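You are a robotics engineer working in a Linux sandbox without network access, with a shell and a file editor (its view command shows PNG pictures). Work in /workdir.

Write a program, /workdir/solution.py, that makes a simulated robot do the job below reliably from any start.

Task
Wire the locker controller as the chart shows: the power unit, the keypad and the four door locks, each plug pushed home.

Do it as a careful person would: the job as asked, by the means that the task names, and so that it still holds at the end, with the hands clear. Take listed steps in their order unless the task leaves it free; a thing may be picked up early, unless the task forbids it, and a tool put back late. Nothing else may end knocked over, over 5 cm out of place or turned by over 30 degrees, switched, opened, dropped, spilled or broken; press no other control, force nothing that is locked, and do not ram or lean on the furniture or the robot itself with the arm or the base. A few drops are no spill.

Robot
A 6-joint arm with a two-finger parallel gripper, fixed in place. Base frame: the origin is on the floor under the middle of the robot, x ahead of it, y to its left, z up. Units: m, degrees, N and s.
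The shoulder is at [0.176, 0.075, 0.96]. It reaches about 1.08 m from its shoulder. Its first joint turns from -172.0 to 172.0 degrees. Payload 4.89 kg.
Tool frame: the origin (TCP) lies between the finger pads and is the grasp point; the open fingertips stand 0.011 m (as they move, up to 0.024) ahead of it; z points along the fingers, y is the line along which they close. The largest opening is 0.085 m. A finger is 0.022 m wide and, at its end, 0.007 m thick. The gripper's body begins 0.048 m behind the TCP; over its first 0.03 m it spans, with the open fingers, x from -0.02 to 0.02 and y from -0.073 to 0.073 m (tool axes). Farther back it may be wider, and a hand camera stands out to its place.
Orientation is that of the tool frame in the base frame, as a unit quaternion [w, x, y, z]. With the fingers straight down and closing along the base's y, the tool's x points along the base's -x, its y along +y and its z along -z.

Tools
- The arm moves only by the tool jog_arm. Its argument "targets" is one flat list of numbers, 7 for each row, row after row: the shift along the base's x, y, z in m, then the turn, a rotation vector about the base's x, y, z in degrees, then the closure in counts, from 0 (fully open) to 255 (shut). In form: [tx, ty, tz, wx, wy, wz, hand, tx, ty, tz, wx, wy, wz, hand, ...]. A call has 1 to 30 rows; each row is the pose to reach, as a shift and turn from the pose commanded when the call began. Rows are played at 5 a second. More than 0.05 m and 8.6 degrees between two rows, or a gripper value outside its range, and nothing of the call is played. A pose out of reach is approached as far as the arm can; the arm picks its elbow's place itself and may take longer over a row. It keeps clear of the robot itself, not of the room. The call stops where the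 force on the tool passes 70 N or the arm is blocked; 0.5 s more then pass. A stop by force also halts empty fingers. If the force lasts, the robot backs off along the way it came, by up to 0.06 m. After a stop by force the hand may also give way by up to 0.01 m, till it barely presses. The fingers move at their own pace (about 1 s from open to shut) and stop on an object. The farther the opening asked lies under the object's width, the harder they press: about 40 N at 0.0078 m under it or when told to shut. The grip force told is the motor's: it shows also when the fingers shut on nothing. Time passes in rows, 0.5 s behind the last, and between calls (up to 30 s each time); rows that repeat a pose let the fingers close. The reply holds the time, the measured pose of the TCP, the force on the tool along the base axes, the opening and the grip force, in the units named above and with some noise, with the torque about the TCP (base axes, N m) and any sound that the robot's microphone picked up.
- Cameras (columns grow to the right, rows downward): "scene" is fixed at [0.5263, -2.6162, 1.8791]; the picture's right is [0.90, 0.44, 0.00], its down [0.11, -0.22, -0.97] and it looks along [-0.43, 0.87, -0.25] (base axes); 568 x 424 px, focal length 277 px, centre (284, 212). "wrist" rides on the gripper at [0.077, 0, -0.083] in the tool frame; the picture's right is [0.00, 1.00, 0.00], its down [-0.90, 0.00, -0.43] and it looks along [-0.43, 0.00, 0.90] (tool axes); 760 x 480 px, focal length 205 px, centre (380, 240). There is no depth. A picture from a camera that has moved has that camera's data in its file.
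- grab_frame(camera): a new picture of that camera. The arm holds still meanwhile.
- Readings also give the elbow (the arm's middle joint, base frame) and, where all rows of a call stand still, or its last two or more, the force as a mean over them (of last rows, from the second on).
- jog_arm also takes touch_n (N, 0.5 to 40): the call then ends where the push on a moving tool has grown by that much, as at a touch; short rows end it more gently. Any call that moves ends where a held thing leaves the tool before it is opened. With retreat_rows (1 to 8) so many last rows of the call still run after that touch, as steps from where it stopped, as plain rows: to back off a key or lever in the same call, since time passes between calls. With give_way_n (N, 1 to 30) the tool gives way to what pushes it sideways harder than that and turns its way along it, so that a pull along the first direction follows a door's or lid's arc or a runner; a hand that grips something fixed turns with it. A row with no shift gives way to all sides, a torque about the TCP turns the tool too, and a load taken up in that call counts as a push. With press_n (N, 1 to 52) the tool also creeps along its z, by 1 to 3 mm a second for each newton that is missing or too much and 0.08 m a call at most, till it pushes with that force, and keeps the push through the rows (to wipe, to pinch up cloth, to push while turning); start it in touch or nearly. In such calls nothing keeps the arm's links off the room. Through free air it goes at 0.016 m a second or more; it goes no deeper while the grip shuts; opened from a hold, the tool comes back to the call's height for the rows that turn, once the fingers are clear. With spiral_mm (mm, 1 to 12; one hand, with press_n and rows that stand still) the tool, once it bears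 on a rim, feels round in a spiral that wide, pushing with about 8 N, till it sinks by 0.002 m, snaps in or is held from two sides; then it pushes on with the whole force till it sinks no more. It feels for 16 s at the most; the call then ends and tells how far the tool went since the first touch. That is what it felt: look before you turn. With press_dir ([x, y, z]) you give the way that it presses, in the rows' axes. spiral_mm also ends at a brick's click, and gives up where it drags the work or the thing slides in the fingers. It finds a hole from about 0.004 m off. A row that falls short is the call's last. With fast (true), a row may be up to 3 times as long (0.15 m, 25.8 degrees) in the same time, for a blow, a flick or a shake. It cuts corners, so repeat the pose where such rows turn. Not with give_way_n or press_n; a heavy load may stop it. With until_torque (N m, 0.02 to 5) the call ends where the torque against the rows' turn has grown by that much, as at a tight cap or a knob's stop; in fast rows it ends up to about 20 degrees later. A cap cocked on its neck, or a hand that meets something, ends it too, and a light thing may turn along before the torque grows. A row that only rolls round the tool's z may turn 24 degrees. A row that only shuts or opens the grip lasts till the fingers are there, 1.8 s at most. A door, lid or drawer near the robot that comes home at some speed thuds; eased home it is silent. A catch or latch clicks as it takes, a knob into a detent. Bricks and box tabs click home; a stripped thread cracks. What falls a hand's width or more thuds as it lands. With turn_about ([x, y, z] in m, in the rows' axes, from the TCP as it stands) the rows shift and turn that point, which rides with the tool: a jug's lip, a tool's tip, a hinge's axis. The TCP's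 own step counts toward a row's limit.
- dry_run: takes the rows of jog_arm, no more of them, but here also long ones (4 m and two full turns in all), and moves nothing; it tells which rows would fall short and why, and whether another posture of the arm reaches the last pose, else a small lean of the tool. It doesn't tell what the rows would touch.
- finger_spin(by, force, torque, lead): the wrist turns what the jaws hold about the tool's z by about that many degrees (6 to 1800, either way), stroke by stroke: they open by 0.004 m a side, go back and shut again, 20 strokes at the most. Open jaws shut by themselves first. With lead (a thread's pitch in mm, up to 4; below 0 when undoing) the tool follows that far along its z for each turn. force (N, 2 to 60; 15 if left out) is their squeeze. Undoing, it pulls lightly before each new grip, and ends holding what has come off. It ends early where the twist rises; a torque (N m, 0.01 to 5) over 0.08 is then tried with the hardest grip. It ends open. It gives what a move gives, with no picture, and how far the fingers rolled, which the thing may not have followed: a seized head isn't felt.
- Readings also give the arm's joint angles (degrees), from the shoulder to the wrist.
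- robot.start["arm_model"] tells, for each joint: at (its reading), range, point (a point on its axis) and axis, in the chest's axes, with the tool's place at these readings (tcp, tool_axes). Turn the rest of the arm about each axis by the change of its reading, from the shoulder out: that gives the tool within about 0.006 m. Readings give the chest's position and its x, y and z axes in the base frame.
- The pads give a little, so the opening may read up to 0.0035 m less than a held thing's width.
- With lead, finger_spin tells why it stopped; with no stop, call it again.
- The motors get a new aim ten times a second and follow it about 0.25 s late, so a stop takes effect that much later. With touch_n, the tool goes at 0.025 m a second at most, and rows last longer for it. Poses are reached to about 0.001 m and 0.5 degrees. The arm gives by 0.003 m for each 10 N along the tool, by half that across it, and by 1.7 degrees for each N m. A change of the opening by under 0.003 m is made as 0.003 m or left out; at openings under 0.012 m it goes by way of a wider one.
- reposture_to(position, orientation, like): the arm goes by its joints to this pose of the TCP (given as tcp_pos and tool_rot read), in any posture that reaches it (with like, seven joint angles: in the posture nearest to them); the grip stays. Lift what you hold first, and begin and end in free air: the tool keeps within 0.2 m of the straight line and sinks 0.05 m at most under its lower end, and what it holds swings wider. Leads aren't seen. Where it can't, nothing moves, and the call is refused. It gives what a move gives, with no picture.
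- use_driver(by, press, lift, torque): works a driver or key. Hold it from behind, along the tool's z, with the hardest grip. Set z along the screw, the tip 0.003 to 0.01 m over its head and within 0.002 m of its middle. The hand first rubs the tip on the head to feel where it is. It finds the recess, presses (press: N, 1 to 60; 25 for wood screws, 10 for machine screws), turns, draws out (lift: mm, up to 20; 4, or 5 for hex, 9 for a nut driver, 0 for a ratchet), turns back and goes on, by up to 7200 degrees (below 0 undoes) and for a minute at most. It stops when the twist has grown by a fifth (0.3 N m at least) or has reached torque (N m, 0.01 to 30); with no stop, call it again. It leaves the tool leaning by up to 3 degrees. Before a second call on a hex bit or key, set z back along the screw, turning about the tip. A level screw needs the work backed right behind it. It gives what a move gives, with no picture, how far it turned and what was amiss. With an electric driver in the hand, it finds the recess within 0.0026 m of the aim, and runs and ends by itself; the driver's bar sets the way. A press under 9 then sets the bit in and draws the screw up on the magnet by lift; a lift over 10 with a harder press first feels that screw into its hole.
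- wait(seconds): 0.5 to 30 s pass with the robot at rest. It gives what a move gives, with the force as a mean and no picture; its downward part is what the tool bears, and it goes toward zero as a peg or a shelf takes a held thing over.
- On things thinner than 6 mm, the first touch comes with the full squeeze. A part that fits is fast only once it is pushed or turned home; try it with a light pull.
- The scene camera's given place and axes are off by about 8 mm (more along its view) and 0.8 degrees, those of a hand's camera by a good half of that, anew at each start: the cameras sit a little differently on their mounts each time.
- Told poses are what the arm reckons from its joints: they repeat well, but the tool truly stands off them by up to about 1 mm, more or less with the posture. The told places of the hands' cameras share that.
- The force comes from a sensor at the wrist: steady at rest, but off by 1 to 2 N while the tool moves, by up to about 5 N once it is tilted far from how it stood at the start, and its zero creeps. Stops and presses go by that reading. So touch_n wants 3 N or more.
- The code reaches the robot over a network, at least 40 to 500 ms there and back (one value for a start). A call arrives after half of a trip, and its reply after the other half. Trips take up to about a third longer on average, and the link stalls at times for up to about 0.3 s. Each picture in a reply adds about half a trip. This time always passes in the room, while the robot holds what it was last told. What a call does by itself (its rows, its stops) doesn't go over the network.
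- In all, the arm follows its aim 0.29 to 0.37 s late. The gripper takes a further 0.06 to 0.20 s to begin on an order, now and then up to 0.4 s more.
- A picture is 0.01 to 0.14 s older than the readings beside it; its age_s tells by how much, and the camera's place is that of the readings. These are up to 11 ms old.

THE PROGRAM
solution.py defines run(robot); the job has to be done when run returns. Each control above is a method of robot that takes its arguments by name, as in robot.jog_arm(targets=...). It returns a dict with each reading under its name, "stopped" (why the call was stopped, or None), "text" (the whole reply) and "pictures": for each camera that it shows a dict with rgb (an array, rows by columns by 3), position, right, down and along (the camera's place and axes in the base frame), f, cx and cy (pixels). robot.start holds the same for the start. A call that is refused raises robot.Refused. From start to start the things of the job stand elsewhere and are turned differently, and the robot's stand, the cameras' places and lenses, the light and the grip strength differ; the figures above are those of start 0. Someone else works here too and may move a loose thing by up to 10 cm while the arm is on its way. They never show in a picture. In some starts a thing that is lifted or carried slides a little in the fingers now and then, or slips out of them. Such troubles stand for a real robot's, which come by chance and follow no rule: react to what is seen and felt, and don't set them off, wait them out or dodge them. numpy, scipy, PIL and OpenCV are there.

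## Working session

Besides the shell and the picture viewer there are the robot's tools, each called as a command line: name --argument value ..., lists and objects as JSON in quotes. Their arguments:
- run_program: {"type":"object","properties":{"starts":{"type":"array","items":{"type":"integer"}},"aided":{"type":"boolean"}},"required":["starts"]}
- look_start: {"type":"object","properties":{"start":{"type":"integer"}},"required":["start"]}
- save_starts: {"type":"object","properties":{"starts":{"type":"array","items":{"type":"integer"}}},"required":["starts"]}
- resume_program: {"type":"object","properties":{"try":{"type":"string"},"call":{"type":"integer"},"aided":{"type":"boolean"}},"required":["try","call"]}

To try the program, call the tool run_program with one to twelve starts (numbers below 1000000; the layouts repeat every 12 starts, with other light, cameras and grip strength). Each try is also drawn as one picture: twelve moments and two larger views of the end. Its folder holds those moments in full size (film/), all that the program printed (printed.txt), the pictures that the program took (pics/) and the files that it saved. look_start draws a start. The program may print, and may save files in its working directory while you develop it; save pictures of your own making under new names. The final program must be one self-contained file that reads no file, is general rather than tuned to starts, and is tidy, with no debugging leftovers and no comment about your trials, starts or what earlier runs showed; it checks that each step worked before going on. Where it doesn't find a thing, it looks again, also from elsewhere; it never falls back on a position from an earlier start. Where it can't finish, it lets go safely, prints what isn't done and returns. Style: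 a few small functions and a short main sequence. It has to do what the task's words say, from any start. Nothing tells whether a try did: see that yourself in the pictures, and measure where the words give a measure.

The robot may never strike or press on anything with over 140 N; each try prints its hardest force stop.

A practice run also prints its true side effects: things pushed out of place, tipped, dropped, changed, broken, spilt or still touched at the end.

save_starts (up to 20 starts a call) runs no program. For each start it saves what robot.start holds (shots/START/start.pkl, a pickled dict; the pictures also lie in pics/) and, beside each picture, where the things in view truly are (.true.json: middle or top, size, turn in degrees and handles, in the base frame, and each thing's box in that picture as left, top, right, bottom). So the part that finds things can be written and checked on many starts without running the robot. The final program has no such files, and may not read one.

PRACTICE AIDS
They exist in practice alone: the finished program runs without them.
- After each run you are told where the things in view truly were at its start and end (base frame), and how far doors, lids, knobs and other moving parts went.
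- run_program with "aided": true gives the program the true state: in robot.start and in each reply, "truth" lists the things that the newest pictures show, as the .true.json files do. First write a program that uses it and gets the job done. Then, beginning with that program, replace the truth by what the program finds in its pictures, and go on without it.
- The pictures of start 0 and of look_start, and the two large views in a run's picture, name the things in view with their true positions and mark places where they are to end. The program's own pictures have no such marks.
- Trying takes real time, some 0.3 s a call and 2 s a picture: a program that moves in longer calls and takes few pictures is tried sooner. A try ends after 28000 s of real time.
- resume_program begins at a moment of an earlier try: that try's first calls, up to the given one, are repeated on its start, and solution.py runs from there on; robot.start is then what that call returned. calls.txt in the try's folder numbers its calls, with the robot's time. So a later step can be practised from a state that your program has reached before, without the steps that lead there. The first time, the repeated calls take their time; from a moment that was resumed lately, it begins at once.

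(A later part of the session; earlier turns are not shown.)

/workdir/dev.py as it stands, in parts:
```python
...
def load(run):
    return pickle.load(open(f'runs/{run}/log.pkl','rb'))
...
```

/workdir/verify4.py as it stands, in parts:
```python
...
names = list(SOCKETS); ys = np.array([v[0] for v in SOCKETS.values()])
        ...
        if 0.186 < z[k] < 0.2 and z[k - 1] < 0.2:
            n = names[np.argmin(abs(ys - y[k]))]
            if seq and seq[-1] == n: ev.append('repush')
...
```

run_program --starts '[73100,73101,73102,73103,73104,73105,73106,73107,73108,73109,73110,73111]' --aided false

```text
start 73100: the program ran to its end; ended at 853 s after 425 calls; force stops 0; side effects: none; picture: runs/036_start73100/film.png
truly, at the start (base frame, m): black lead middle [0.819, -0.228, 0.743]; black plug middle [0.942, -0.089, 0.747], turned -42.0 degrees; black plug middle [0.695, -0.366, 0.747], turned 138.0 degrees; white lead middle [0.411, -0.606, 0.743]; white plug middle [0.568, -0.507, 0.747], turned -58.0 degrees; white plug middle [0.253, -0.702, 0.747], turned 122.0 degrees; red lead middle [0.72, -0.297, 0.743]; red plug middle [0.846, -0.158, 0.747], turned -42.0 degrees; red plug middle [0.592, -0.435, 0.747], turned 138.0 degrees; yellow lead middle [0.734, -0.114, 0.743]; yellow plug middle [0.871, 0.014, 0.747], turned -47.0 degrees; yellow plug middle [0.596, -0.24, 0.747], turned 133.0 degrees; green lead middle [0.39, -0.474, 0.744]; green plug middle [0.477, -0.307, 0.747], turned -25.0 degrees; green plug middle [0.272, -0.617, 0.747], turned 133.0 degrees; blue lead middle [0.373, -0.436, 0.743]
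truly, at the end (base frame, m): black lead middle [0.749, -0.262, 0.761]; black plug middle [0.895, -0.202, 0.772], turned -135.0 degrees; black plug middle [0.69, -0.407, 0.772], turned -135.0 degrees; white lead middle [0.403, -0.608, 0.76]; white plug middle [0.548, -0.548, 0.772], turned -135.0 degrees; white plug middle [0.343, -0.753, 0.772], turned -136.0 degrees; red lead middle [0.608, -0.376, 0.755]; red plug middle [0.751, -0.348, 0.772], turned -134.0 degrees; red plug middle [0.578, -0.521, 0.772], turned -135.0 degrees; yellow lead middle [0.669, -0.319, 0.759]; yellow plug middle [0.815, -0.285, 0.772], turned -135.0 degrees; green lead middle [0.461, -0.528, 0.757]; green plug middle [0.606, -0.493, 0.772], turned -135.0 degrees; green plug middle [0.426, -0.674, 0.772], turned -135.0 degrees; blue lead middle [0.519, -0.465, 0.757]; blue plug middle [0.49, -0.61, 0.772], turned -135.0 degrees
All twelve plugs are home.

start 73101: the program ran to its end; ended at 860 s after 439 calls; force stops 0; side effects: none; picture: runs/036_start73101/film.png
truly, at the start (base frame, m): black lead middle [0.542, 0.259, 0.744]; black plug middle [0.398, 0.375, 0.747], turned 51.0 degrees; white lead middle [0.879, -0.041, 0.745]; red lead middle [0.582, 0.206, 0.743]; red plug middle [0.487, 0.368, 0.747], turned 30.0 degrees; red plug middle [0.674, 0.044, 0.747], turned -150.0 degrees; yellow lead middle [0.444, 0.239, 0.743]; yellow plug middle [0.295, 0.353, 0.747], turned 52.0 degrees; yellow plug middle [0.592, 0.124, 0.747], turned -128.0 degrees; blue lead middle [0.771, -0.098, 0.743]; blue plug middle [0.622, 0.015, 0.747], turned 53.0 degrees
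truly, at the end (base frame, m): black plug middle [0.689, 0.195, 0.772], turned -47.0 degrees; white lead middle [0.889, -0.092, 0.76]; white plug middle [0.831, 0.053, 0.772], turned -44.0 degrees; white plug middle [1.036, -0.152, 0.772], turned -46.0 degrees; red lead middle [0.661, 0.112, 0.755]; red plug middle [0.804, 0.083, 0.772], turned -45.0 degrees; yellow lead middle [0.601, 0.174, 0.759]; yellow plug middle [0.748, 0.14, 0.772], turned -45.0 degrees; green lead middle [0.813, -0.035, 0.756]; green plug middle [0.776, 0.111, 0.772], turned -45.0 degrees; green plug middle [0.956, -0.069, 0.772], turned -45.0 degrees; blue lead middle [0.748, 0.023, 0.761]; blue plug middle [0.719, 0.168, 0.772], turned -45.0 degrees; blue plug middle [0.893, -0.005, 0.772], turned -45.0 degrees
All twelve plugs are home.

start 73102: the program ran to its end; ended at 821 s after 398 calls; force stops 0; side effects: none; picture: runs/036_start73102/film.png
truly, at the start (base frame, m): black lead middle [0.549, 0.37, 0.743]; black plug middle [0.42, 0.503, 0.747], turned 44.0 degrees; black plug middle [0.677, 0.235, 0.747], turned -136.0 degrees; white lead middle [0.842, -0.005, 0.743]; white plug middle [0.722, 0.135, 0.747], turned 40.0 degrees; red lead middle [0.492, 0.305, 0.743]; red plug middle [0.359, 0.438, 0.747], turned 45.0 degrees; red plug middle [0.623, 0.172, 0.747], turned -135.0 degrees; yellow lead middle [0.401, 0.214, 0.743]; yellow plug middle [0.271, 0.35, 0.747], turned 43.0 degrees; yellow plug middle [0.528, 0.077, 0.747], turned -137.0 degrees; blue plug middle [0.707, 0.08, 0.747], turned 35.0 degrees; blue plug middle [0.924, -0.226, 0.747], turned -145.0 degrees
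truly, at the end (base frame, m): white lead middle [0.893, -0.021, 0.758]; white plug middle [0.831, 0.124, 0.772], turned -45.0 degrees; white plug middle [1.036, -0.081, 0.772], turned -46.0 degrees; red lead middle [0.603, 0.245, 0.756]; red plug middle [0.748, 0.21, 0.772], turned -45.0 degrees; yellow lead middle [0.66, 0.182, 0.759]; yellow plug middle [0.804, 0.154, 0.772], turned -45.0 degrees; green lead middle [0.826, 0.068, 0.758]; green plug middle [0.776, 0.182, 0.772], turned -45.0 degrees; green plug middle [0.956, 0.002, 0.772], turned -45.0 degrees; blue lead middle [0.748, 0.094, 0.756]; blue plug middle [0.72, 0.238, 0.772], turned -45.0 degrees; blue plug middle [0.893, 0.065, 0.772], turned -45.0 degrees
All twelve plugs are home.

start 73103: the program ran to its end; ended at 844 s after 393 calls; force stops 0; side effects: none; picture: runs/036_start73103/film.png
truly, at the start (base frame, m): black lead middle [0.602, 0.292, 0.743]; black plug middle [0.466, 0.419, 0.747], turned 47.0 degrees; white lead middle [0.79, 0.043, 0.743]; white plug middle [0.651, 0.165, 0.747], turned 48.0 degrees; red lead middle [0.427, 0.344, 0.743]; red plug middle [0.326, 0.503, 0.747], turned 32.0 degrees; red plug middle [0.526, 0.186, 0.747], turned -148.0 degrees; yellow lead middle [0.446, 0.148, 0.743]; yellow plug middle [0.316, 0.283, 0.747], turned 44.0 degrees; yellow plug middle [0.574, 0.011, 0.747], turned -136.0 degrees; green plug middle [0.754, 0.032, 0.747], turned 57.0 degrees; blue lead middle [0.808, -0.145, 0.743]; blue plug middle [0.671, -0.016, 0.747], turned 46.0 degrees
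truly, at the end (base frame, m): white lead middle [0.856, 0.014, 0.76]; white plug middle [0.796, 0.159, 0.772], turned -45.0 degrees; white plug middle [1.001, -0.046, 0.772], turned -45.0 degrees; red plug middle [0.712, 0.246, 0.772], turned -45.0 degrees; yellow lead middle [0.624, 0.217, 0.759]; yellow plug middle [0.769, 0.189, 0.771], turned -45.0 degrees; green lead middle [0.776, 0.071, 0.756]; green plug middle [0.741, 0.217, 0.772], turned -45.0 degrees; green plug middle [0.921, 0.037, 0.772], turned -45.0 degrees; blue lead middle [0.713, 0.13, 0.757]; blue plug middle [0.857, 0.101, 0.772], turned -46.0 degrees; wiring chart middle [0.917, 0.376, 0.873], turned -53.0 degrees
All twelve plugs are home.

start 73104: the program ran to its end; ended at 828 s after 404 calls; force stops 0; side effects: none; picture: runs/036_start73104/film.png
truly, at the start (base frame, m): black lead middle [0.532, 0.328, 0.743]; black plug middle [0.406, 0.464, 0.747], turned 43.0 degrees; black plug middle [0.657, 0.19, 0.747], turned -137.0 degrees; white lead middle [0.9, -0.049, 0.743]; white plug middle [0.747, 0.056, 0.747], turned 55.0 degrees; white plug middle [1.052, -0.156, 0.747], turned -125.0 degrees; red lead middle [0.49, 0.295, 0.743]; red plug middle [0.368, 0.438, 0.747], turned 43.0 degrees; red plug middle [0.624, 0.164, 0.747], turned -137.0 degrees; yellow lead middle [0.639, 0.191, 0.743]; yellow plug middle [0.483, 0.295, 0.747], turned 56.0 degrees; yellow plug middle [0.794, 0.085, 0.747], turned -124.0 degrees; green lead middle [0.755, -0.088, 0.745]; green plug middle [0.641, 0.061, 0.747], turned 34.0 degrees; green plug middle [0.852, -0.249, 0.747], turned -146.0 degrees; blue lead middle [0.85, -0.154, 0.743]
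truly, at the end (base frame, m): black lead middle [0.58, 0.289, 0.76]; black plug middle [0.725, 0.23, 0.772], turned -45.0 degrees; white lead middle [0.926, -0.057, 0.761]; white plug middle [0.867, 0.089, 0.772], turned -45.0 degrees; white plug middle [1.072, -0.116, 0.772], turned -46.0 degrees; red lead middle [0.637, 0.209, 0.757]; red plug middle [0.783, 0.175, 0.772], turned -46.0 degrees; yellow lead middle [0.696, 0.148, 0.755]; yellow plug middle [0.84, 0.118, 0.772], turned -45.0 degrees; green lead middle [0.784, 0.058, 0.759]; green plug middle [0.755, 0.203, 0.772], turned -45.0 degrees; green plug middle [0.928, 0.03, 0.772], turned -45.0 degrees; blue lead middle [0.846, 0.001, 0.759]; blue plug middle [0.811, 0.147, 0.772], turned -45.0 degrees; blue plug middle [0.992, -0.034, 0.772], turned -46.0 degrees; wiring chart middle [1.027, 0.341, 0.873], turned -36.0 degrees
All twelve plugs are home.

start 73105: the program ran to its end; ended at 819 s after 422 calls; force stops 0; side effects: none; picture: runs/036_start73105/film.png
truly, at the start (base frame, m): black lead middle [0.568, 0.297, 0.743]; black plug middle [0.422, 0.412, 0.747], turned 51.0 degrees; black plug middle [0.712, 0.18, 0.747], turned -129.0 degrees; white lead middle [0.89, -0.011, 0.743]; white plug middle [0.787, 0.143, 0.747], turned 33.0 degrees; white plug middle [0.991, -0.167, 0.747], turned -147.0 degrees; red lead middle [0.484, 0.278, 0.743]; red plug middle [0.361, 0.421, 0.747], turned 41.0 degrees; red plug middle [0.605, 0.135, 0.747], turned -139.0 degrees; yellow lead middle [0.491, 0.154, 0.743]; yellow plug middle [0.361, 0.289, 0.747], turned 44.0 degrees; yellow plug middle [0.62, 0.018, 0.747], turned -136.0 degrees; green lead middle [0.876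, -0.078, 0.743]; green plug middle [0.771, 0.077, 0.747], turned 34.0 degrees; green plug middle [0.979, -0.235, 0.747], turned -146.0 degrees; blue lead middle [0.903, -0.168, 0.743]
truly, at the end (base frame, m): black plug middle [0.725, 0.23, 0.772], turned -45.0 degrees; white lead middle [0.927, -0.057, 0.76]; white plug middle [0.867, 0.088, 0.772], turned -44.0 degrees; white plug middle [1.072, -0.116, 0.772], turned -45.0 degrees; red lead middle [0.638, 0.21, 0.758]; red plug middle [0.783, 0.175, 0.772], turned -45.0 degrees; yellow lead middle [0.695, 0.147, 0.76]; yellow plug middle [0.84, 0.118, 0.772], turned -45.0 degrees; green lead middle [0.785, 0.059, 0.755]; green plug middle [0.755, 0.203, 0.772], turned -45.0 degrees; green plug middle [0.928, 0.03, 0.772], turned -45.0 degrees; blue lead middle [0.846, 0.0, 0.756]; blue plug middle [0.811, 0.147, 0.772], turned -44.0 degrees; blue plug middle [0.992, -0.034, 0.772], turned -45.0 degrees; wiring chart middle [1.024, 0.304, 0.873], turned -43.0 degrees
All twelve plugs are home.

start 73106: the program ran to its end; ended at 851 s after 411 calls; force stops 0; side effects: none; picture: runs/036_start73106/film.png
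truly, at the start (base frame, m): black lead middle [0.645, 0.34, 0.743]; black plug middle [0.52, 0.477, 0.747], turned 42.0 degrees; black plug middle [0.768, 0.201, 0.747], turned -138.0 degrees; white plug middle [0.783, 0.098, 0.747], turned 50.0 degrees; white plug middle [1.066, -0.141, 0.747], turned -130.0 degrees; red lead middle [0.513, 0.277, 0.743]; red plug middle [0.377, 0.407, 0.747], turned 46.0 degrees; red plug middle [0.647, 0.147, 0.747], turned -134.0 degrees; yellow lead middle [0.422, 0.33, 0.743]; yellow plug middle [0.301, 0.474, 0.747], turned 43.0 degrees; yellow plug middle [0.558, 0.2, 0.747], turned -137.0 degrees; green plug middle [0.704, 0.166, 0.747], turned 40.0 degrees
truly, at the end (base frame, m): black lead middle [0.58, 0.36, 0.761]; black plug middle [0.725, 0.301, 0.772], turned -45.0 degrees; white lead middle [0.926, 0.014, 0.761]; white plug middle [0.867, 0.159, 0.772], turned -45.0 degrees; white plug middle [1.071, -0.046, 0.772], turned -46.0 degrees; red lead middle [0.696, 0.218, 0.757]; red plug middle [0.84, 0.189, 0.772], turned -45.0 degrees; yellow lead middle [0.636, 0.28, 0.759]; yellow plug middle [0.783, 0.246, 0.772], turned -45.0 degrees; green lead middle [0.782, 0.127, 0.755]; green plug middle [0.755, 0.274, 0.772], turned -45.0 degrees; green plug middle [0.928, 0.101, 0.772], turned -45.0 degrees; blue lead middle [0.845, 0.072, 0.76]; blue plug middle [0.811, 0.217, 0.772], turned -45.0 degrees; blue plug middle [0.992, 0.037, 0.772], turned -45.0 degrees; wiring chart middle [1.058, 0.383, 0.873], turned -39.0 degrees
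All twelve plugs are home.

start 73107: the program ran to its end; ended at 3134 s after 1470 calls; force stops 0; side effects: none; picture: runs/036_start73107/film.png
truly, at the start (base frame, m): black lead middle [0.607, 0.348, 0.743]; black plug middle [0.498, 0.497, 0.747], turned 36.0 degrees; red lead middle [0.536, 0.273, 0.743]; red plug middle [0.426, 0.425, 0.747], turned 35.0 degrees; red plug middle [0.643, 0.119, 0.747], turned -145.0 degrees; yellow lead middle [0.465, 0.325, 0.743]; yellow plug middle [0.373, 0.488, 0.747], turned 31.0 degrees; yellow plug middle [0.566, 0.167, 0.747], turned -149.0 degrees; blue lead middle [0.883, -0.107, 0.743]; blue plug middle [0.79, 0.056, 0.747], turned 29.0 degrees; blue plug middle [0.973, -0.271, 0.747], turned -151.0 degrees
truly, at the end (base frame, m): white lead middle [0.848, -0.01, 0.761]; white plug middle [0.927, -0.133, 0.751], turned 78.0 degrees; red lead middle [0.695, 0.219, 0.756]; yellow lead middle [0.637, 0.281, 0.757]; green lead middle [0.784, 0.132, 0.757]; green plug middle [0.928, 0.101, 0.772], turned -46.0 degrees; blue lead middle [0.838, 0.083, 0.766]; blue plug middle [0.811, 0.217, 0.772], turned -45.0 degrees; blue plug middle [0.991, 0.037, 0.772], turned -47.0 degrees
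Not done: no plug is home in keypad.

start 73108: the program ran to its end; ended at 856 s after 441 calls; force stops 0; side effects: none; picture: runs/036_start73108/film.png
truly, at the start (base frame, m): black lead middle [0.603, 0.325, 0.743]; black plug middle [0.467, 0.452, 0.747], turned 47.0 degrees; black plug middle [0.737, 0.197, 0.747], turned -133.0 degrees; white lead middle [0.917, -0.001, 0.743]; white plug middle [0.781, 0.126, 0.747], turned 46.0 degrees; white plug middle [1.051, -0.13, 0.747], turned -134.0 degrees; red lead middle [0.561, 0.221, 0.743]; red plug middle [0.399, 0.317, 0.747], turned 59.0 degrees; red plug middle [0.72, 0.123, 0.747], turned -121.0 degrees; yellow lead middle [0.406, 0.292, 0.743]; yellow plug middle [0.519, 0.142, 0.747], turned -145.0 degrees; green lead middle [0.806, 0.059, 0.743]; green plug middle [0.663, 0.18, 0.747], turned 50.0 degrees; green plug middle [0.949, -0.062, 0.747], turned -128.0 degrees; blue lead middle [0.883, -0.155, 0.743]; blue plug middle [0.733, -0.042, 0.747], turned 53.0 degrees
truly, at the end (base frame, m): white lead middle [0.891, -0.022, 0.76]; white plug middle [0.831, 0.124, 0.772], turned -44.0 degrees; white plug middle [1.036, -0.081, 0.772], turned -46.0 degrees; red lead middle [0.661, 0.182, 0.756]; red plug middle [0.804, 0.154, 0.772], turned -45.0 degrees; yellow lead middle [0.601, 0.244, 0.759]; yellow plug middle [0.748, 0.21, 0.772], turned -45.0 degrees; green lead middle [0.749, 0.094, 0.755]; green plug middle [0.72, 0.238, 0.772], turned -44.0 degrees; green plug middle [0.893, 0.065, 0.772], turned -45.0 degrees; blue lead middle [0.81, 0.036, 0.759]; blue plug middle [0.776, 0.182, 0.772], turned -45.0 degrees; blue plug middle [0.956, 0.002, 0.772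], turned -45.0 degrees
All twelve plugs are home.

start 73109: the program ran to its end; ended at 868 s after 394 calls; force stops 0; side effects: none; picture: runs/036_start73109/film.png
truly, at the start (base frame, m): black lead middle [0.577, 0.275, 0.743]; black plug middle [0.72, 0.155, 0.747], turned -130.0 degrees; white lead middle [0.784, 0.062, 0.743]; white plug middle [0.63, 0.16, 0.747], turned 62.0 degrees; white plug middle [0.934, -0.045, 0.747], turned -125.0 degrees; red lead middle [0.418, 0.283, 0.743]; red plug middle [0.555, 0.156, 0.747], turned -133.0 degrees; yellow lead middle [0.393, 0.217, 0.743]; yellow plug middle [0.517, 0.077, 0.747], turned -138.0 degrees; green lead middle [0.857, -0.027, 0.743]; green plug middle [0.7, 0.067, 0.747], turned 65.0 degrees; green plug middle [1.012, -0.128, 0.747], turned -122.0 degrees; blue lead middle [0.663, -0.018, 0.743]; blue plug middle [0.539, 0.123, 0.747], turned 41.0 degrees; blue plug middle [0.786, -0.159, 0.747], turned -139.0 degrees
truly, at the end (base frame, m): white lead middle [0.856, 0.014, 0.76]; white plug middle [0.796, 0.159, 0.772], turned -45.0 degrees; white plug middle [1.001, -0.046, 0.772], turned -46.0 degrees; red plug middle [0.712, 0.246, 0.772], turned -45.0 degrees; yellow lead middle [0.624, 0.217, 0.759]; yellow plug middle [0.769, 0.189, 0.772], turned -45.0 degrees; green lead middle [0.776, 0.072, 0.756]; green plug middle [0.741, 0.217, 0.772], turned -45.0 degrees; green plug middle [0.921, 0.037, 0.772], turned -45.0 degrees; blue lead middle [0.713, 0.13, 0.757]; blue plug middle [0.857, 0.101, 0.772], turned -45.0 degrees
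All twelve plugs are home.

start 73110: the program ran to its end; ended at 945 s after 425 calls; force stops 0; side effects: none; picture: runs/036_start73110/film.png
truly, at the start (base frame, m): black lead middle [0.554, 0.382, 0.743]; black plug middle [0.705, 0.274, 0.747], turned -125.0 degrees; white lead middle [0.785, 0.089, 0.743]; white plug middle [0.669, 0.233, 0.747], turned 38.0 degrees; white plug middle [0.899, -0.057, 0.747], turned -142.0 degrees; red lead middle [0.474, 0.288, 0.743]; red plug middle [0.609, 0.158, 0.747], turned -133.0 degrees; yellow lead middle [0.394, 0.293, 0.743]; yellow plug middle [0.524, 0.158, 0.747], turned -136.0 degrees; green lead middle [0.77, 0.043, 0.743]; green plug middle [0.651, 0.188, 0.747], turned 39.0 degrees; green plug middle [0.886, -0.104, 0.747], turned -141.0 degrees; blue lead middle [0.866, -0.059, 0.743]; blue plug middle [0.707, 0.04, 0.747], turned 58.0 degrees; blue plug middle [1.024, -0.16, 0.747], turned -122.0 degrees
truly, at the end (base frame, m): white lead middle [0.891, 0.049, 0.76]; white plug middle [0.831, 0.195, 0.772], turned -45.0 degrees; white plug middle [1.036, -0.01, 0.772], turned -46.0 degrees; red lead middle [0.66, 0.253, 0.756]; red plug middle [0.804, 0.224, 0.772], turned -46.0 degrees; yellow lead middle [0.602, 0.316, 0.759]; yellow plug middle [0.748, 0.281, 0.772], turned -45.0 degrees; green lead middle [0.749, 0.165, 0.755]; green plug middle [0.72, 0.309, 0.772], turned -44.0 degrees; green plug middle [0.893, 0.136, 0.772], turned -45.0 degrees; blue lead middle [0.81, 0.107, 0.759]; blue plug middle [0.776, 0.253, 0.772], turned -45.0 degrees; blue plug middle [0.956, 0.072, 0.772], turned -45.0 degrees
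All twelve plugs are home.

start 73111: the program ran to its end; ended at 842 s after 389 calls; force stops 0; side effects: none; picture: runs/036_start73111/film.png
truly, at the start (base frame, m): black lead middle [0.544, 0.385, 0.743]; black plug middle [0.428, 0.529, 0.747], turned 38.0 degrees; black plug middle [0.66, 0.242, 0.747], turned -143.0 degrees; white lead middle [0.882, 0.095, 0.743]; white plug middle [0.764, 0.237, 0.747], turned 39.0 degrees; white plug middle [0.999, -0.049, 0.747], turned -141.0 degrees; red lead middle [0.532, 0.27, 0.743]; red plug middle [0.381, 0.383, 0.747], turned 53.0 degrees; red plug middle [0.68, 0.156, 0.747], turned -127.0 degrees; yellow lead middle [0.466, 0.391, 0.744]; yellow plug middle [0.638, 0.317, 0.748], turned -109.0 degrees; green lead middle [0.868, -0.013, 0.744]; green plug middle [0.74, 0.121, 0.747], turned 43.0 degrees; green plug middle [0.999, -0.143, 0.747], turned -136.0 degrees; blue lead middle [0.908, -0.042, 0.743]; blue plug middle [0.819, 0.121, 0.747], turned 29.0 degrees
truly, at the end (base frame, m): black lead middle [0.58, 0.361, 0.759]; black plug middle [0.725, 0.301, 0.772], turned -46.0 degrees; white lead middle [0.928, 0.015, 0.755]; white plug middle [0.867, 0.159, 0.772], turned -45.0 degrees; white plug middle [1.071, -0.045, 0.772], turned -47.0 degrees; red lead middle [0.696, 0.217, 0.759]; red plug middle [0.84, 0.189, 0.772], turned -45.0 degrees; yellow lead middle [0.638, 0.281, 0.756]; yellow plug middle [0.783, 0.246, 0.772], turned -45.0 degrees; green lead middle [0.784, 0.129, 0.757]; green plug middle [0.755, 0.274, 0.772], turned -45.0 degrees; green plug middle [0.928, 0.101, 0.772], turned -45.0 degrees; blue lead middle [0.846, 0.072, 0.756]; blue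 plug middle [0.812, 0.217, 0.772], turned -45.0 degrees; blue plug middle [0.992, 0.037, 0.772], turned -45.0 degrees; wiring chart middle [1.015, 0.388, 0.873], turned -47.0 degrees
All twelve plugs are home.
```

```bash
cd /workdir && python3 - <<'EOF'
import re
s = open('verify4.py').read()
s = s.replace("n = names[np.argmin(abs(ys - y[k]))]", "n = 'keypad' if np.linalg.norm(pos[k] - pos[end[-1]]) < 0.004 else names[np.argmin(abs(ys[:-1] - y[k]))]")
s = s.replace("    side =", "    if len(end) < 13: print(d, 'unfinished'); continue\n    side =")
open('verify4.py', 'w').write(s)
EOF
python3 verify4.py 035; python3 verify4.py 036
python3 - <<'EOF'
import glob, json, numpy as np
d='/workdir/runs/036_start73107'
J = sorted(glob.glob(d + '/pics/*_wrist.json'), key=lambda p: int(p.split('/')[-1].split('_')[0]))
C = [json.load(open(j)) for j in J]
z = np.array([c['position'][2] for c in C]) - 0.74
calls = [l.split() for l in open(d + '/calls.txt')]
grabs = [None] + [i for i, c in enumerate(calls) if c[3] == 'grab_frame']
print(len(J), len(grabs))
print(' '.join('%d' % round(v*100) for v in z[17:]))
for k in range(18, min(len(J),len(grabs)) - 1):
    if z[k] < 0.25 and grabs[k+1]-grabs[k] > 4:
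        t = [float(c[1]) for c in calls[grabs[k]:grabs[k + 1] + 1]]
        print(J[k].split('/')[-1][:-11], 'z%.2f'%z[k], np.round(C[k]['position'][:2],2), 'call', grabs[k] + 1, 'n', len(t), ' '.join(map(str,np.diff(t).round(1))))
EOF
```

```text
200 KP2PK2413143 finished PK2143 [] end repush 0
201 P4K2PK124133 finished PK2413 ['failed@224', 'failed@240', 'drag'] end repush 0
202 PPK4K1133242 finished PK1342 [] end repush 0
203 P4PKK1413322 finished PK4132 [] end repush 0
204 KP2P21K14433 finished P2K143 ['failed@163', 'drag'] end repush 0
205 KPPK34311422 finished PK3142 ['drag'] end repush 0
206 PPKK33224141 finished PK3241 [] end repush 0
207 PKPK33122441 finished PK3241 ['failed@063', 'drag'] end repush 0
208 K3PPK2342141 finished PK3241 ['drag', 'drag'] end repush 1
209 4PKPK4113322 finished PK4132 [] end repush 0
210 KPPK43322411 finished PK3241 [] end repush 1
211 KPPK41323412 finished PK3412 [] end repush 0
73100 P2PKK2413143 finished PK2143 ['failed@061'] end repush 0
73101 P4K2PK124133 finished PK2413 ['failed@215', 'failed@231', 'drag'] end repush 0
73102 PPK4K1133242 finished PK1342 [] end repush 0
73103 P4PKK1413322 finished PK4132 [] end repush 0
73104 KP2P12K14433 finished P2K143 ['repush'] end repush 0
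73105 KPPK34311422 finished PK3142 ['drag'] end repush 0
73106 PPKK33224141 finished PK3241 [] end repush 1
runs/036_start73107 unfinished
73108 PK3PK2342141 finished PK3241 ['drag', 'drag'] end repush 0
73109 4PKPK4113322 finished PK4132 [] end repush 0
73110 KPPK43223411 finished PK2341 ['failed@259'] end repush 0
73111 KPPK41323412 finished PK3412 [] end repush 0
353 353
30 30 30 30 30 30 12 9 30 30 30 30 30 31 30 30 30 30 30 18 16 19 30 30 30 30 30 30 30 30 31 30 30 18 16 31 30 30 30 30 30 30 30 30 30 30 18 16 30 30 30 30 30 30 30 30 31 30 30 18 16 23 30 30 30 30 31 30 31 30 30 30 30 18 16 19 30 30 30 30 30 30 30 30 31 30 30 18 16 30 30 30 30 30 30 30 30 31 30 30 18 16 30 30 30 30 30 30 30 31 31 30 30 18 16 30 30 30 30 30 30 30 30 31 30 30 18 16 23 31 30 30 30 30 30 30 30 30 30 30 12 9 31 30 30 12 9 30 30 31 12 9 30 30 30 18 16 19 30 30 30 16 14 19 30 30 30 18 16 30 30 30 18 16 30 30 31 18 16 23 30 30 30 18 16 19 30 30 30 18 16 19 30 31 31 18 16 19 31 30 30 18 16 19 30 30 30 15 13 19 30 30 30 18 16 19 31 30 30 18 16 31 30 30 30 30 30 30 18 16 18 16 18 16 30 30 30 30 30 30 30 30 30 30 30 18 16 18 16 18 16 31 30 30 30 30 30 31 30 30 30 30 18 16 18 16 18 16 23 30 30 30 12 9 30 30 30 13 10 30 30 30 18 16 30 30 30 18 16 30 30 30 18 16 30 30 30 18 16 30 31 30 18 16 30 30 30 18 16 30 30 30 18 16 19 30 30 30 12 9 30 30 30 12 9 30 30 30 12 9 30 31 30 12 9 23
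063 z0.09 [0.9  0.07] call 50 n 27 2.3 3.8 1.4 1.4 1.4 2.2 1.9 3.2 5.7 2.6 1.4 3.5 1.8 1.4 3.7 3.1 2.8 1.8 2.3 5.8 3.3 2.0 2.1 4.8 1.6 0.2
127 z0.16 [0.55 0.42] call 101 n 16 3.1 3.8 1.4 1.4 2.0 1.9 3.3 3.4 2.5 4.5 2.5 2.4 1.8 1.6 0.2
175 z0.16 [0.83 0.05] call 143 n 7 3.7 3.4 1.6 1.7 3.2 0.2
210 z0.16 [0.83 0.05] call 174 n 7 2.8 3.4 1.6 1.8 3.4 0.2
246 z0.23 [0.75 0.08] call 207 n 13 3.2 3.6 1.4 1.5 1.3 2.4 1.7 4.8 2.0 2.0 3.0 0.2
286 z0.16 [0.6  0.28] call 244 n 17 2.2 3.8 1.4 2.1 2.0 3.3 3.3 2.5 1.4 1.3 4.6 2.4 2.0 1.8 1.7 0.1
332 z0.16 [ 0.83 -0.04] call 287 n 7 3.6 3.5 1.6 2.1 3.0 0.1
365 z0.16 [ 0.83 -0.03] call 318 n 7 2.5 3.4 1.5 1.8 3.4 0.2
397 z0.16 [ 0.83 -0.03] call 349 n 7 2.7 3.1 1.6 1.8 3.5 0.2
432 z0.23 [0.74 0.01] call 382 n 13 2.9 3.6 1.4 1.4 1.3 2.2 1.7 4.3 1.9 2.0 2.8 0.2
472 z0.09 [ 0.95 -0.12] call 420 n 45 3.1 3.8 1.4 1.3 1.5 2.0 1.9 3.3 1.8 2.5 1.4 3.4 1.6 1.3 3.1 1.6 1.4 1.4 1.5 3.2 1.6 1.4 1.5 1.3 3.5 1.6 1.4 1.4 1.3 3.4 1.6 1.3 3.7 1.6 1.5 3.4 1.6 2.3 4.4 3.4 2.0 2.0 2.8 0.2
527 z0.09 [ 0.93 -0.16] call 473 n 43 4.8 3.6 1.4 2.2 1.9 3.3 3.5 2.5 3.4 1.5 1.4 3.5 1.5 1.4 1.4 1.4 3.1 1.6 1.4 3.5 1.7 1.4 1.4 3.4 1.6 1.3 1.4 1.4 3.3 1.6 1.4 1.3 1.4 3.5 1.6 2.3 5.4 3.3 2.0 1.9 2.9 0.2
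580 z0.09 [ 0.93 -0.18] call 524 n 43 4.7 3.6 1.4 1.4 1.4 2.2 1.9 3.3 3.7 2.5 3.5 1.6 1.4 3.5 1.6 1.4 3.4 1.6 1.4 1.4 1.5 3.5 1.5 1.4 1.4 3.5 1.6 1.4 3.5 1.6 1.4 1.5 1.3 3.5 1.5 2.3 5.7 3.4 2.0 2.0 3.0 0.2
633 z0.16 [0.42 0.41] call 575 n 16 2.1 3.8 1.5 1.4 1.9 2.0 3.3 9.2 2.4 4.6 2.5 2.7 1.8 1.6 0.1
660 z0.14 [ 0.93 -0.13] call 601 n 17 3.1 3.8 1.3 1.4 1.4 2.2 1.9 3.3 12.1 2.4 4.9 2.4 1.9 1.8 1.8 0.2
688 z0.16 [0.75 0.03] call 628 n 7 2.2 3.5 1.7 2.0 2.9 0.2
704 z0.16 [0.75 0.03] call 643 n 7 2.2 3.6 1.5 2.1 2.6 0.2
721 z0.23 [0.72 0.07] call 660 n 13 2.4 3.8 1.4 1.4 1.4 2.2 1.7 5.4 2.0 2.1 2.6 0.2
743 z0.16 [0.47 0.34] call 681 n 18 2.7 3.9 1.3 1.5 1.4 2.2 1.9 3.4 9.6 2.6 1.4 4.6 2.4 1.8 1.8 1.6 0.2
772 z0.16 [0.59 0.15] call 709 n 18 2.8 3.7 1.4 1.4 1.4 2.2 1.9 3.3 8.1 2.4 1.4 4.7 2.5 2.4 1.8 1.6 0.2
800 z0.16 [ 0.72 -0.06] call 737 n 17 3.5 3.6 1.4 2.1 2.0 3.3 10.7 2.4 1.4 1.4 4.3 2.8 2.0 1.8 1.6 0.2
829 z0.16 [0.66 0.17] call 765 n 21 2.2 3.8 1.4 1.4 1.4 2.2 1.9 3.3 6.8 1.8 2.6 1.4 1.4 4.4 3.3 3.0 2.3 1.8 1.4 0.2
861 z0.13 [ 0.93 -0.24] call 796 n 18 3.0 3.8 1.4 1.3 1.4 2.3 1.9 3.3 13.8 2.4 1.4 4.9 2.6 2.0 1.8 2.0 0.2
890 z0.16 [ 0.74 -0.08] call 824 n 18 2.9 3.8 1.4 1.4 1.4 2.0 1.9 3.3 10.6 2.4 1.4 4.8 2.4 1.9 1.8 1.5 0.3
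918 z0.16 [0.76 0.05] call 852 n 48 3.2 3.6 1.4 2.2 2.0 3.3 3.2 2.5 2.8 1.7 1.4 1.4 1.4 2.7 1.6 1.4 1.4 1.4 2.7 1.6 1.4 1.4 1.4 2.7 1.6 1.4 1.4 1.5 2.8 1.6 1.4 1.4 1.4 2.7 1.6 1.4 1.4 1.5 2.8 1.5 2.3 5.0 1.5 3.4 1.6 2.8 0.2
1073 z0.23 [0.72 0.07] call 1004 n 12 2.6 3.8 1.4 1.4 2.3 1.7 5.3 2.0 2.0 2.5 0.2
1094 z0.09 [ 0.86 -0.15] call 1024 n 48 4.0 3.7 1.4 2.2 2.0 3.3 6.3 2.5 1.3 1.4 3.4 1.6 1.4 3.2 1.6 1.4 1.4 1.4 3.3 1.6 1.4 1.4 1.4 3.4 1.6 1.5 1.3 1.5 3.4 1.6 1.3 1.5 1.3 3.4 1.6 1.4 1.4 1.4 3.3 1.6 2.2 6.3 3.2 2.2 2.0 2.8 0.2
1151 z0.10 [ 0.97 -0.14] call 1080 n 42 5.2 3.8 1.4 1.4 2.2 2.0 3.1 4.9 2.5 1.4 1.4 3.2 1.7 1.4 3.3 1.6 1.4 3.3 1.6 1.3 1.4 3.4 1.6 1.4 1.4 3.3 1.6 1.4 3.3 1.5 1.4 1.4 3.3 1.8 2.3 6.4 3.4 2.2 2.0 4.4 0.2
1202 z0.16 [ 0.98 -0.11] call 1130 n 43 3.8 3.8 1.4 1.4 2.0 1.9 3.1 5.4 2.5 1.4 1.5 3.2 1.6 1.4 3.1 1.6 1.4 1.4 3.3 1.5 1.4 3.3 1.6 1.4 3.2 1.5 1.4 1.4 1.4 3.3 1.6 1.4 1.4 3.3 1.6 2.4 7.3 3.4 2.2 2.0 4.7 0.2
1254 z0.16 [ 0.98 -0.11] call 1181 n 48 4.1 3.8 1.4 1.5 1.7 2.0 1.8 3.2 6.4 2.5 1.4 1.4 3.5 1.5 1.5 3.5 1.6 1.4 1.4 1.4 3.4 1.5 1.5 1.3 3.6 1.6 1.4 1.4 1.4 3.5 1.6 1.4 3.2 1.6 1.4 1.4 1.5 3.2 1.7 2.2 8.8 3.3 2.0 1.9 4.9 1.4 0.2
1315 z0.16 [ 0.96 -0.08] call 1241 n 16 3.8 3.7 1.5 1.4 1.5 2.2 1.9 3.2 1.4 1.8 3.4 2.2 2.0 4.4 0.2
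1339 z0.16 [ 0.98 -0.08] call 1265 n 16 4.2 3.8 1.4 1.4 1.4 2.0 1.9 3.1 1.4 2.4 3.5 2.0 1.9 4.2 0.2
1363 z0.16 [ 0.98 -0.09] call 1289 n 14 4.0 3.8 1.4 2.2 1.9 3.1 1.4 1.9 3.2 1.9 2.0 4.4 0.3
1386 z0.16 [ 0.99 -0.08] call 1311 n 14 4.3 3.8 1.4 2.2 1.9 3.1 1.4 2.7 3.4 2.0 2.0 4.1 0.4
1408 z0.16 [ 0.86 -0.07] call 1333 n 15 3.2 3.8 1.4 2.2 1.9 3.3 8.0 2.5 4.3 2.4 2.0 1.8 1.6 0.2
1433 z0.09 [ 0.82 -0.08] call 1358 n 51 4.8 3.8 1.4 1.4 1.3 2.2 2.0 3.3 7.4 2.6 1.4 3.2 1.6 1.4 1.4 1.4 3.3 1.6 1.4 1.3 1.4 3.1 1.6 1.4 1.4 1.4 3.3 1.6 1.3 3.3 1.6 1.4 3.2 1.6 1.4 1.4 1.3 3.3 1.6 2.3 5.1 4.8 4.8 2.8 1.9 2.2 2.0 4.8 1.6 0.2
1494 z0.09 [ 0.89 -0.08] call 1418 n 11 4.4 3.6 1.4 1.5 1.5 2.1 1.7 2.0 4.6 0.2
1515 z0.09 [ 0.89 -0.08] call 1438 n 9 5.3 3.8 1.3 2.1 1.8 1.9 4.6 0.2
```

View /workdir/runs/036_start73107/film.png

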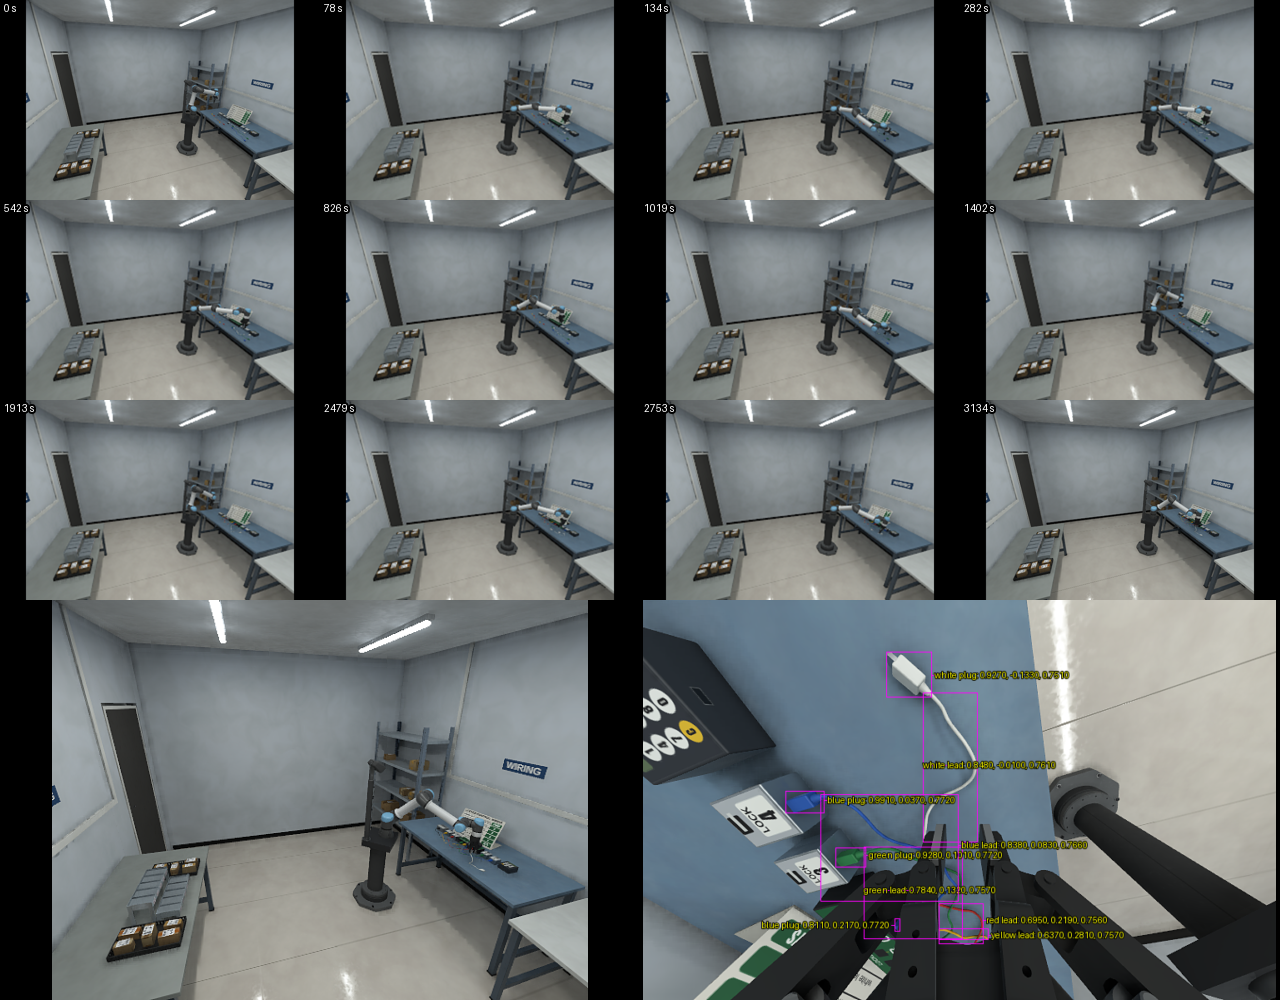

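```bash
cd /workdir && python3 - <<'EOF'
import cv2, numpy as np
d='/workdir/runs/036_start73107/pics/'
def tile(n):
    im = cv2.rotate(cv2.imread(d+f'{n:03d}_wrist.png'), cv2.ROTATE_180)[170:370, 230:530]
    im = cv2.resize(im, None, fx=1.5, fy=1.5, interpolation=cv2.INTER_CUBIC)
    cv2.putText(im, str(n), (4,22), 0, 0.8, (0,0,255), 2); return im
N=[63,175,210,332,365,472,527,580,660,688,918,1094,1151,1202,1254,1315,1339,1408,1433,1494]
T=[tile(n) for n in N]
cv2.imwrite('pics/f73107.png', np.vstack([np.hstack(T[i:i+4]) for i in range(0,20,4)]))
EOF
cat debug.py; cat build.py; cat lg.py
```

```text
import pickle
LOG = []
def log(*a):
    LOG.append(" ".join(map(str, a)))
def show(p):
    return f"{p.colour}({p.pose[0,3]*1000:.0f},{p.pose[1,3]*1000:.0f},{heading(p.pose[:,0]):.0f}d s{p.score:.2f})"
def show_rel(m):
    e = Rotation.from_matrix(m[:3, :3]).as_euler("ZYX", degrees=True)
    return f"[{m[0,3]*1000:.1f} {m[1,3]*1000:.1f} {m[2,3]*1000:.1f} y{e[0]:.1f} p{e[1]:.1f} r{e[2]:.1f}]"
def odd_text(arm):
    skip = ("clock", "tcp_pos", "tool_rot", "contact_force", "mean force", "torque", "opening", "finger_force", "joint", "elbow", "chest")
    return " | ".join(l for l in arm.reading["text"].split("\n") if not l.startswith(skip))
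def true_rel(arm, plug):
    T = [t for t in arm.robot.truth if t["name"] == plug.colour + " plug"]
    if not T: return "-"
    m = inv(arm.bench @ plug.pose)
    t = min(T, key=lambda t: norm(apply(m, t["centre"])))
    e = apply(m, t["centre"]) * 1000 - ({"black": -1, "white": -1.5}.get(plug.colour, 0.5) + 1, 0, 0)
    return f"[{e[0]:.1f} {e[1]:.1f} {e[2]:.1f} y{(t['yaw'] + 90 - heading((arm.bench @ plug.pose)[:, 0]) + 180) % 360 - 180:.0f} t{t.get('tilt', 0)}]"
class Recorder:
    def __init__(s, robot):
        s.r, s.start, s.Refused, s.truth, s.shots, s.last, s.info, s.n = robot, robot.start, robot.Refused, [], [], robot.start, {}, 0
    def jog_arm(s, **k):
        s.n += 1; s.last = s.r.jog_arm(**k)
        if "heard" in s.last["text"] and "heard: snap\n" not in s.last["text"] + "\n": log("   heard", s.last["text"].partition("heard:")[2][:60].split("\n")[0], "call", s.n)
        return s.last
    def wait(s, **k):
        s.n += 1; s.last = s.r.wait(**k); return s.last
    def grab_frame(s, **k):
        s.n += 1; r = s.r.grab_frame(**k); s.truth = r.get("truth", [])
        import sys
        pic = dict(r["pictures"]["wrist"]); pic["rgb"] = cv2.imencode(".png", pic["rgb"])[1]
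        s.shots.append(dict(call=s.n, where=sys._getframe(2).f_code.co_name, line=len(LOG), pic=pic, truth=s.truth,
                            reading={k: v for k, v in s.last.items() if k not in ("pictures", "truth", "arm_model")}))
        return r
    def note(s, **k): s.info.update(k)
    def save(s): open("log.txt", "w").write("\n".join(LOG) + "\n"); print("failures", sum("FAILED" in l for l in LOG)); pickle.dump(dict(s.info, shots=s.shots, log=LOG), open("rec.pkl", "wb"))
import sys,re
s=''.join(open(f'/workdir/part{k}.py').read() for k in (1,2,3))
if 'final' in sys.argv:
    s=''.join(l for l in s.splitlines(True) if not l.rstrip().endswith('# DEV'))
    s=s.replace('\n\n\n    def ','\n\n    def ').rstrip()+'\n'
else:
    s+=open('/workdir/debug.py').read()
    for a in sys.argv[1:]: s+='\n'+open(a).read()
open('/workdir/solution.py','w').write(s); compile(s,'s','exec'); print(len(s.splitlines()),'lines')
import sys,re
def blocks(run):
    t=open(f'/workdir/runs/{run}/log.txt').read().replace('np.float64','').replace('stopped in row','row').replace('the force on the tool changed by as much as was asked; the commanded pose now lies ','touch ').replace(' p0.0 r0.0','')
    out=[]
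    for b in re.split(r'\n(?=#)',t):
        L=[l for i,l in enumerate(b.split('\n')) if not l.startswith('  plan') or not any(x.startswith('  plan') for x in b.split('\n')[i+1:])]
        out.append('\n'.join(L))
    return out
if __name__=='__main__':
    mode=sys.argv[1]
    for run in sys.argv[2:]:
        print('==',run); B=blocks(run)[1:]
        for b in B:
            odd='FAILED' in b or b.count('  push')>2 or 'heard' in b or 'stopped' in b
            if mode=='a' or mode=='f' and odd: print(b if b is not B[-1] else b.split('  seated?')[0])
            elif mode=='s': print(b.split('\n')[0],'FAILED' if 'FAILED' in b else '')
```

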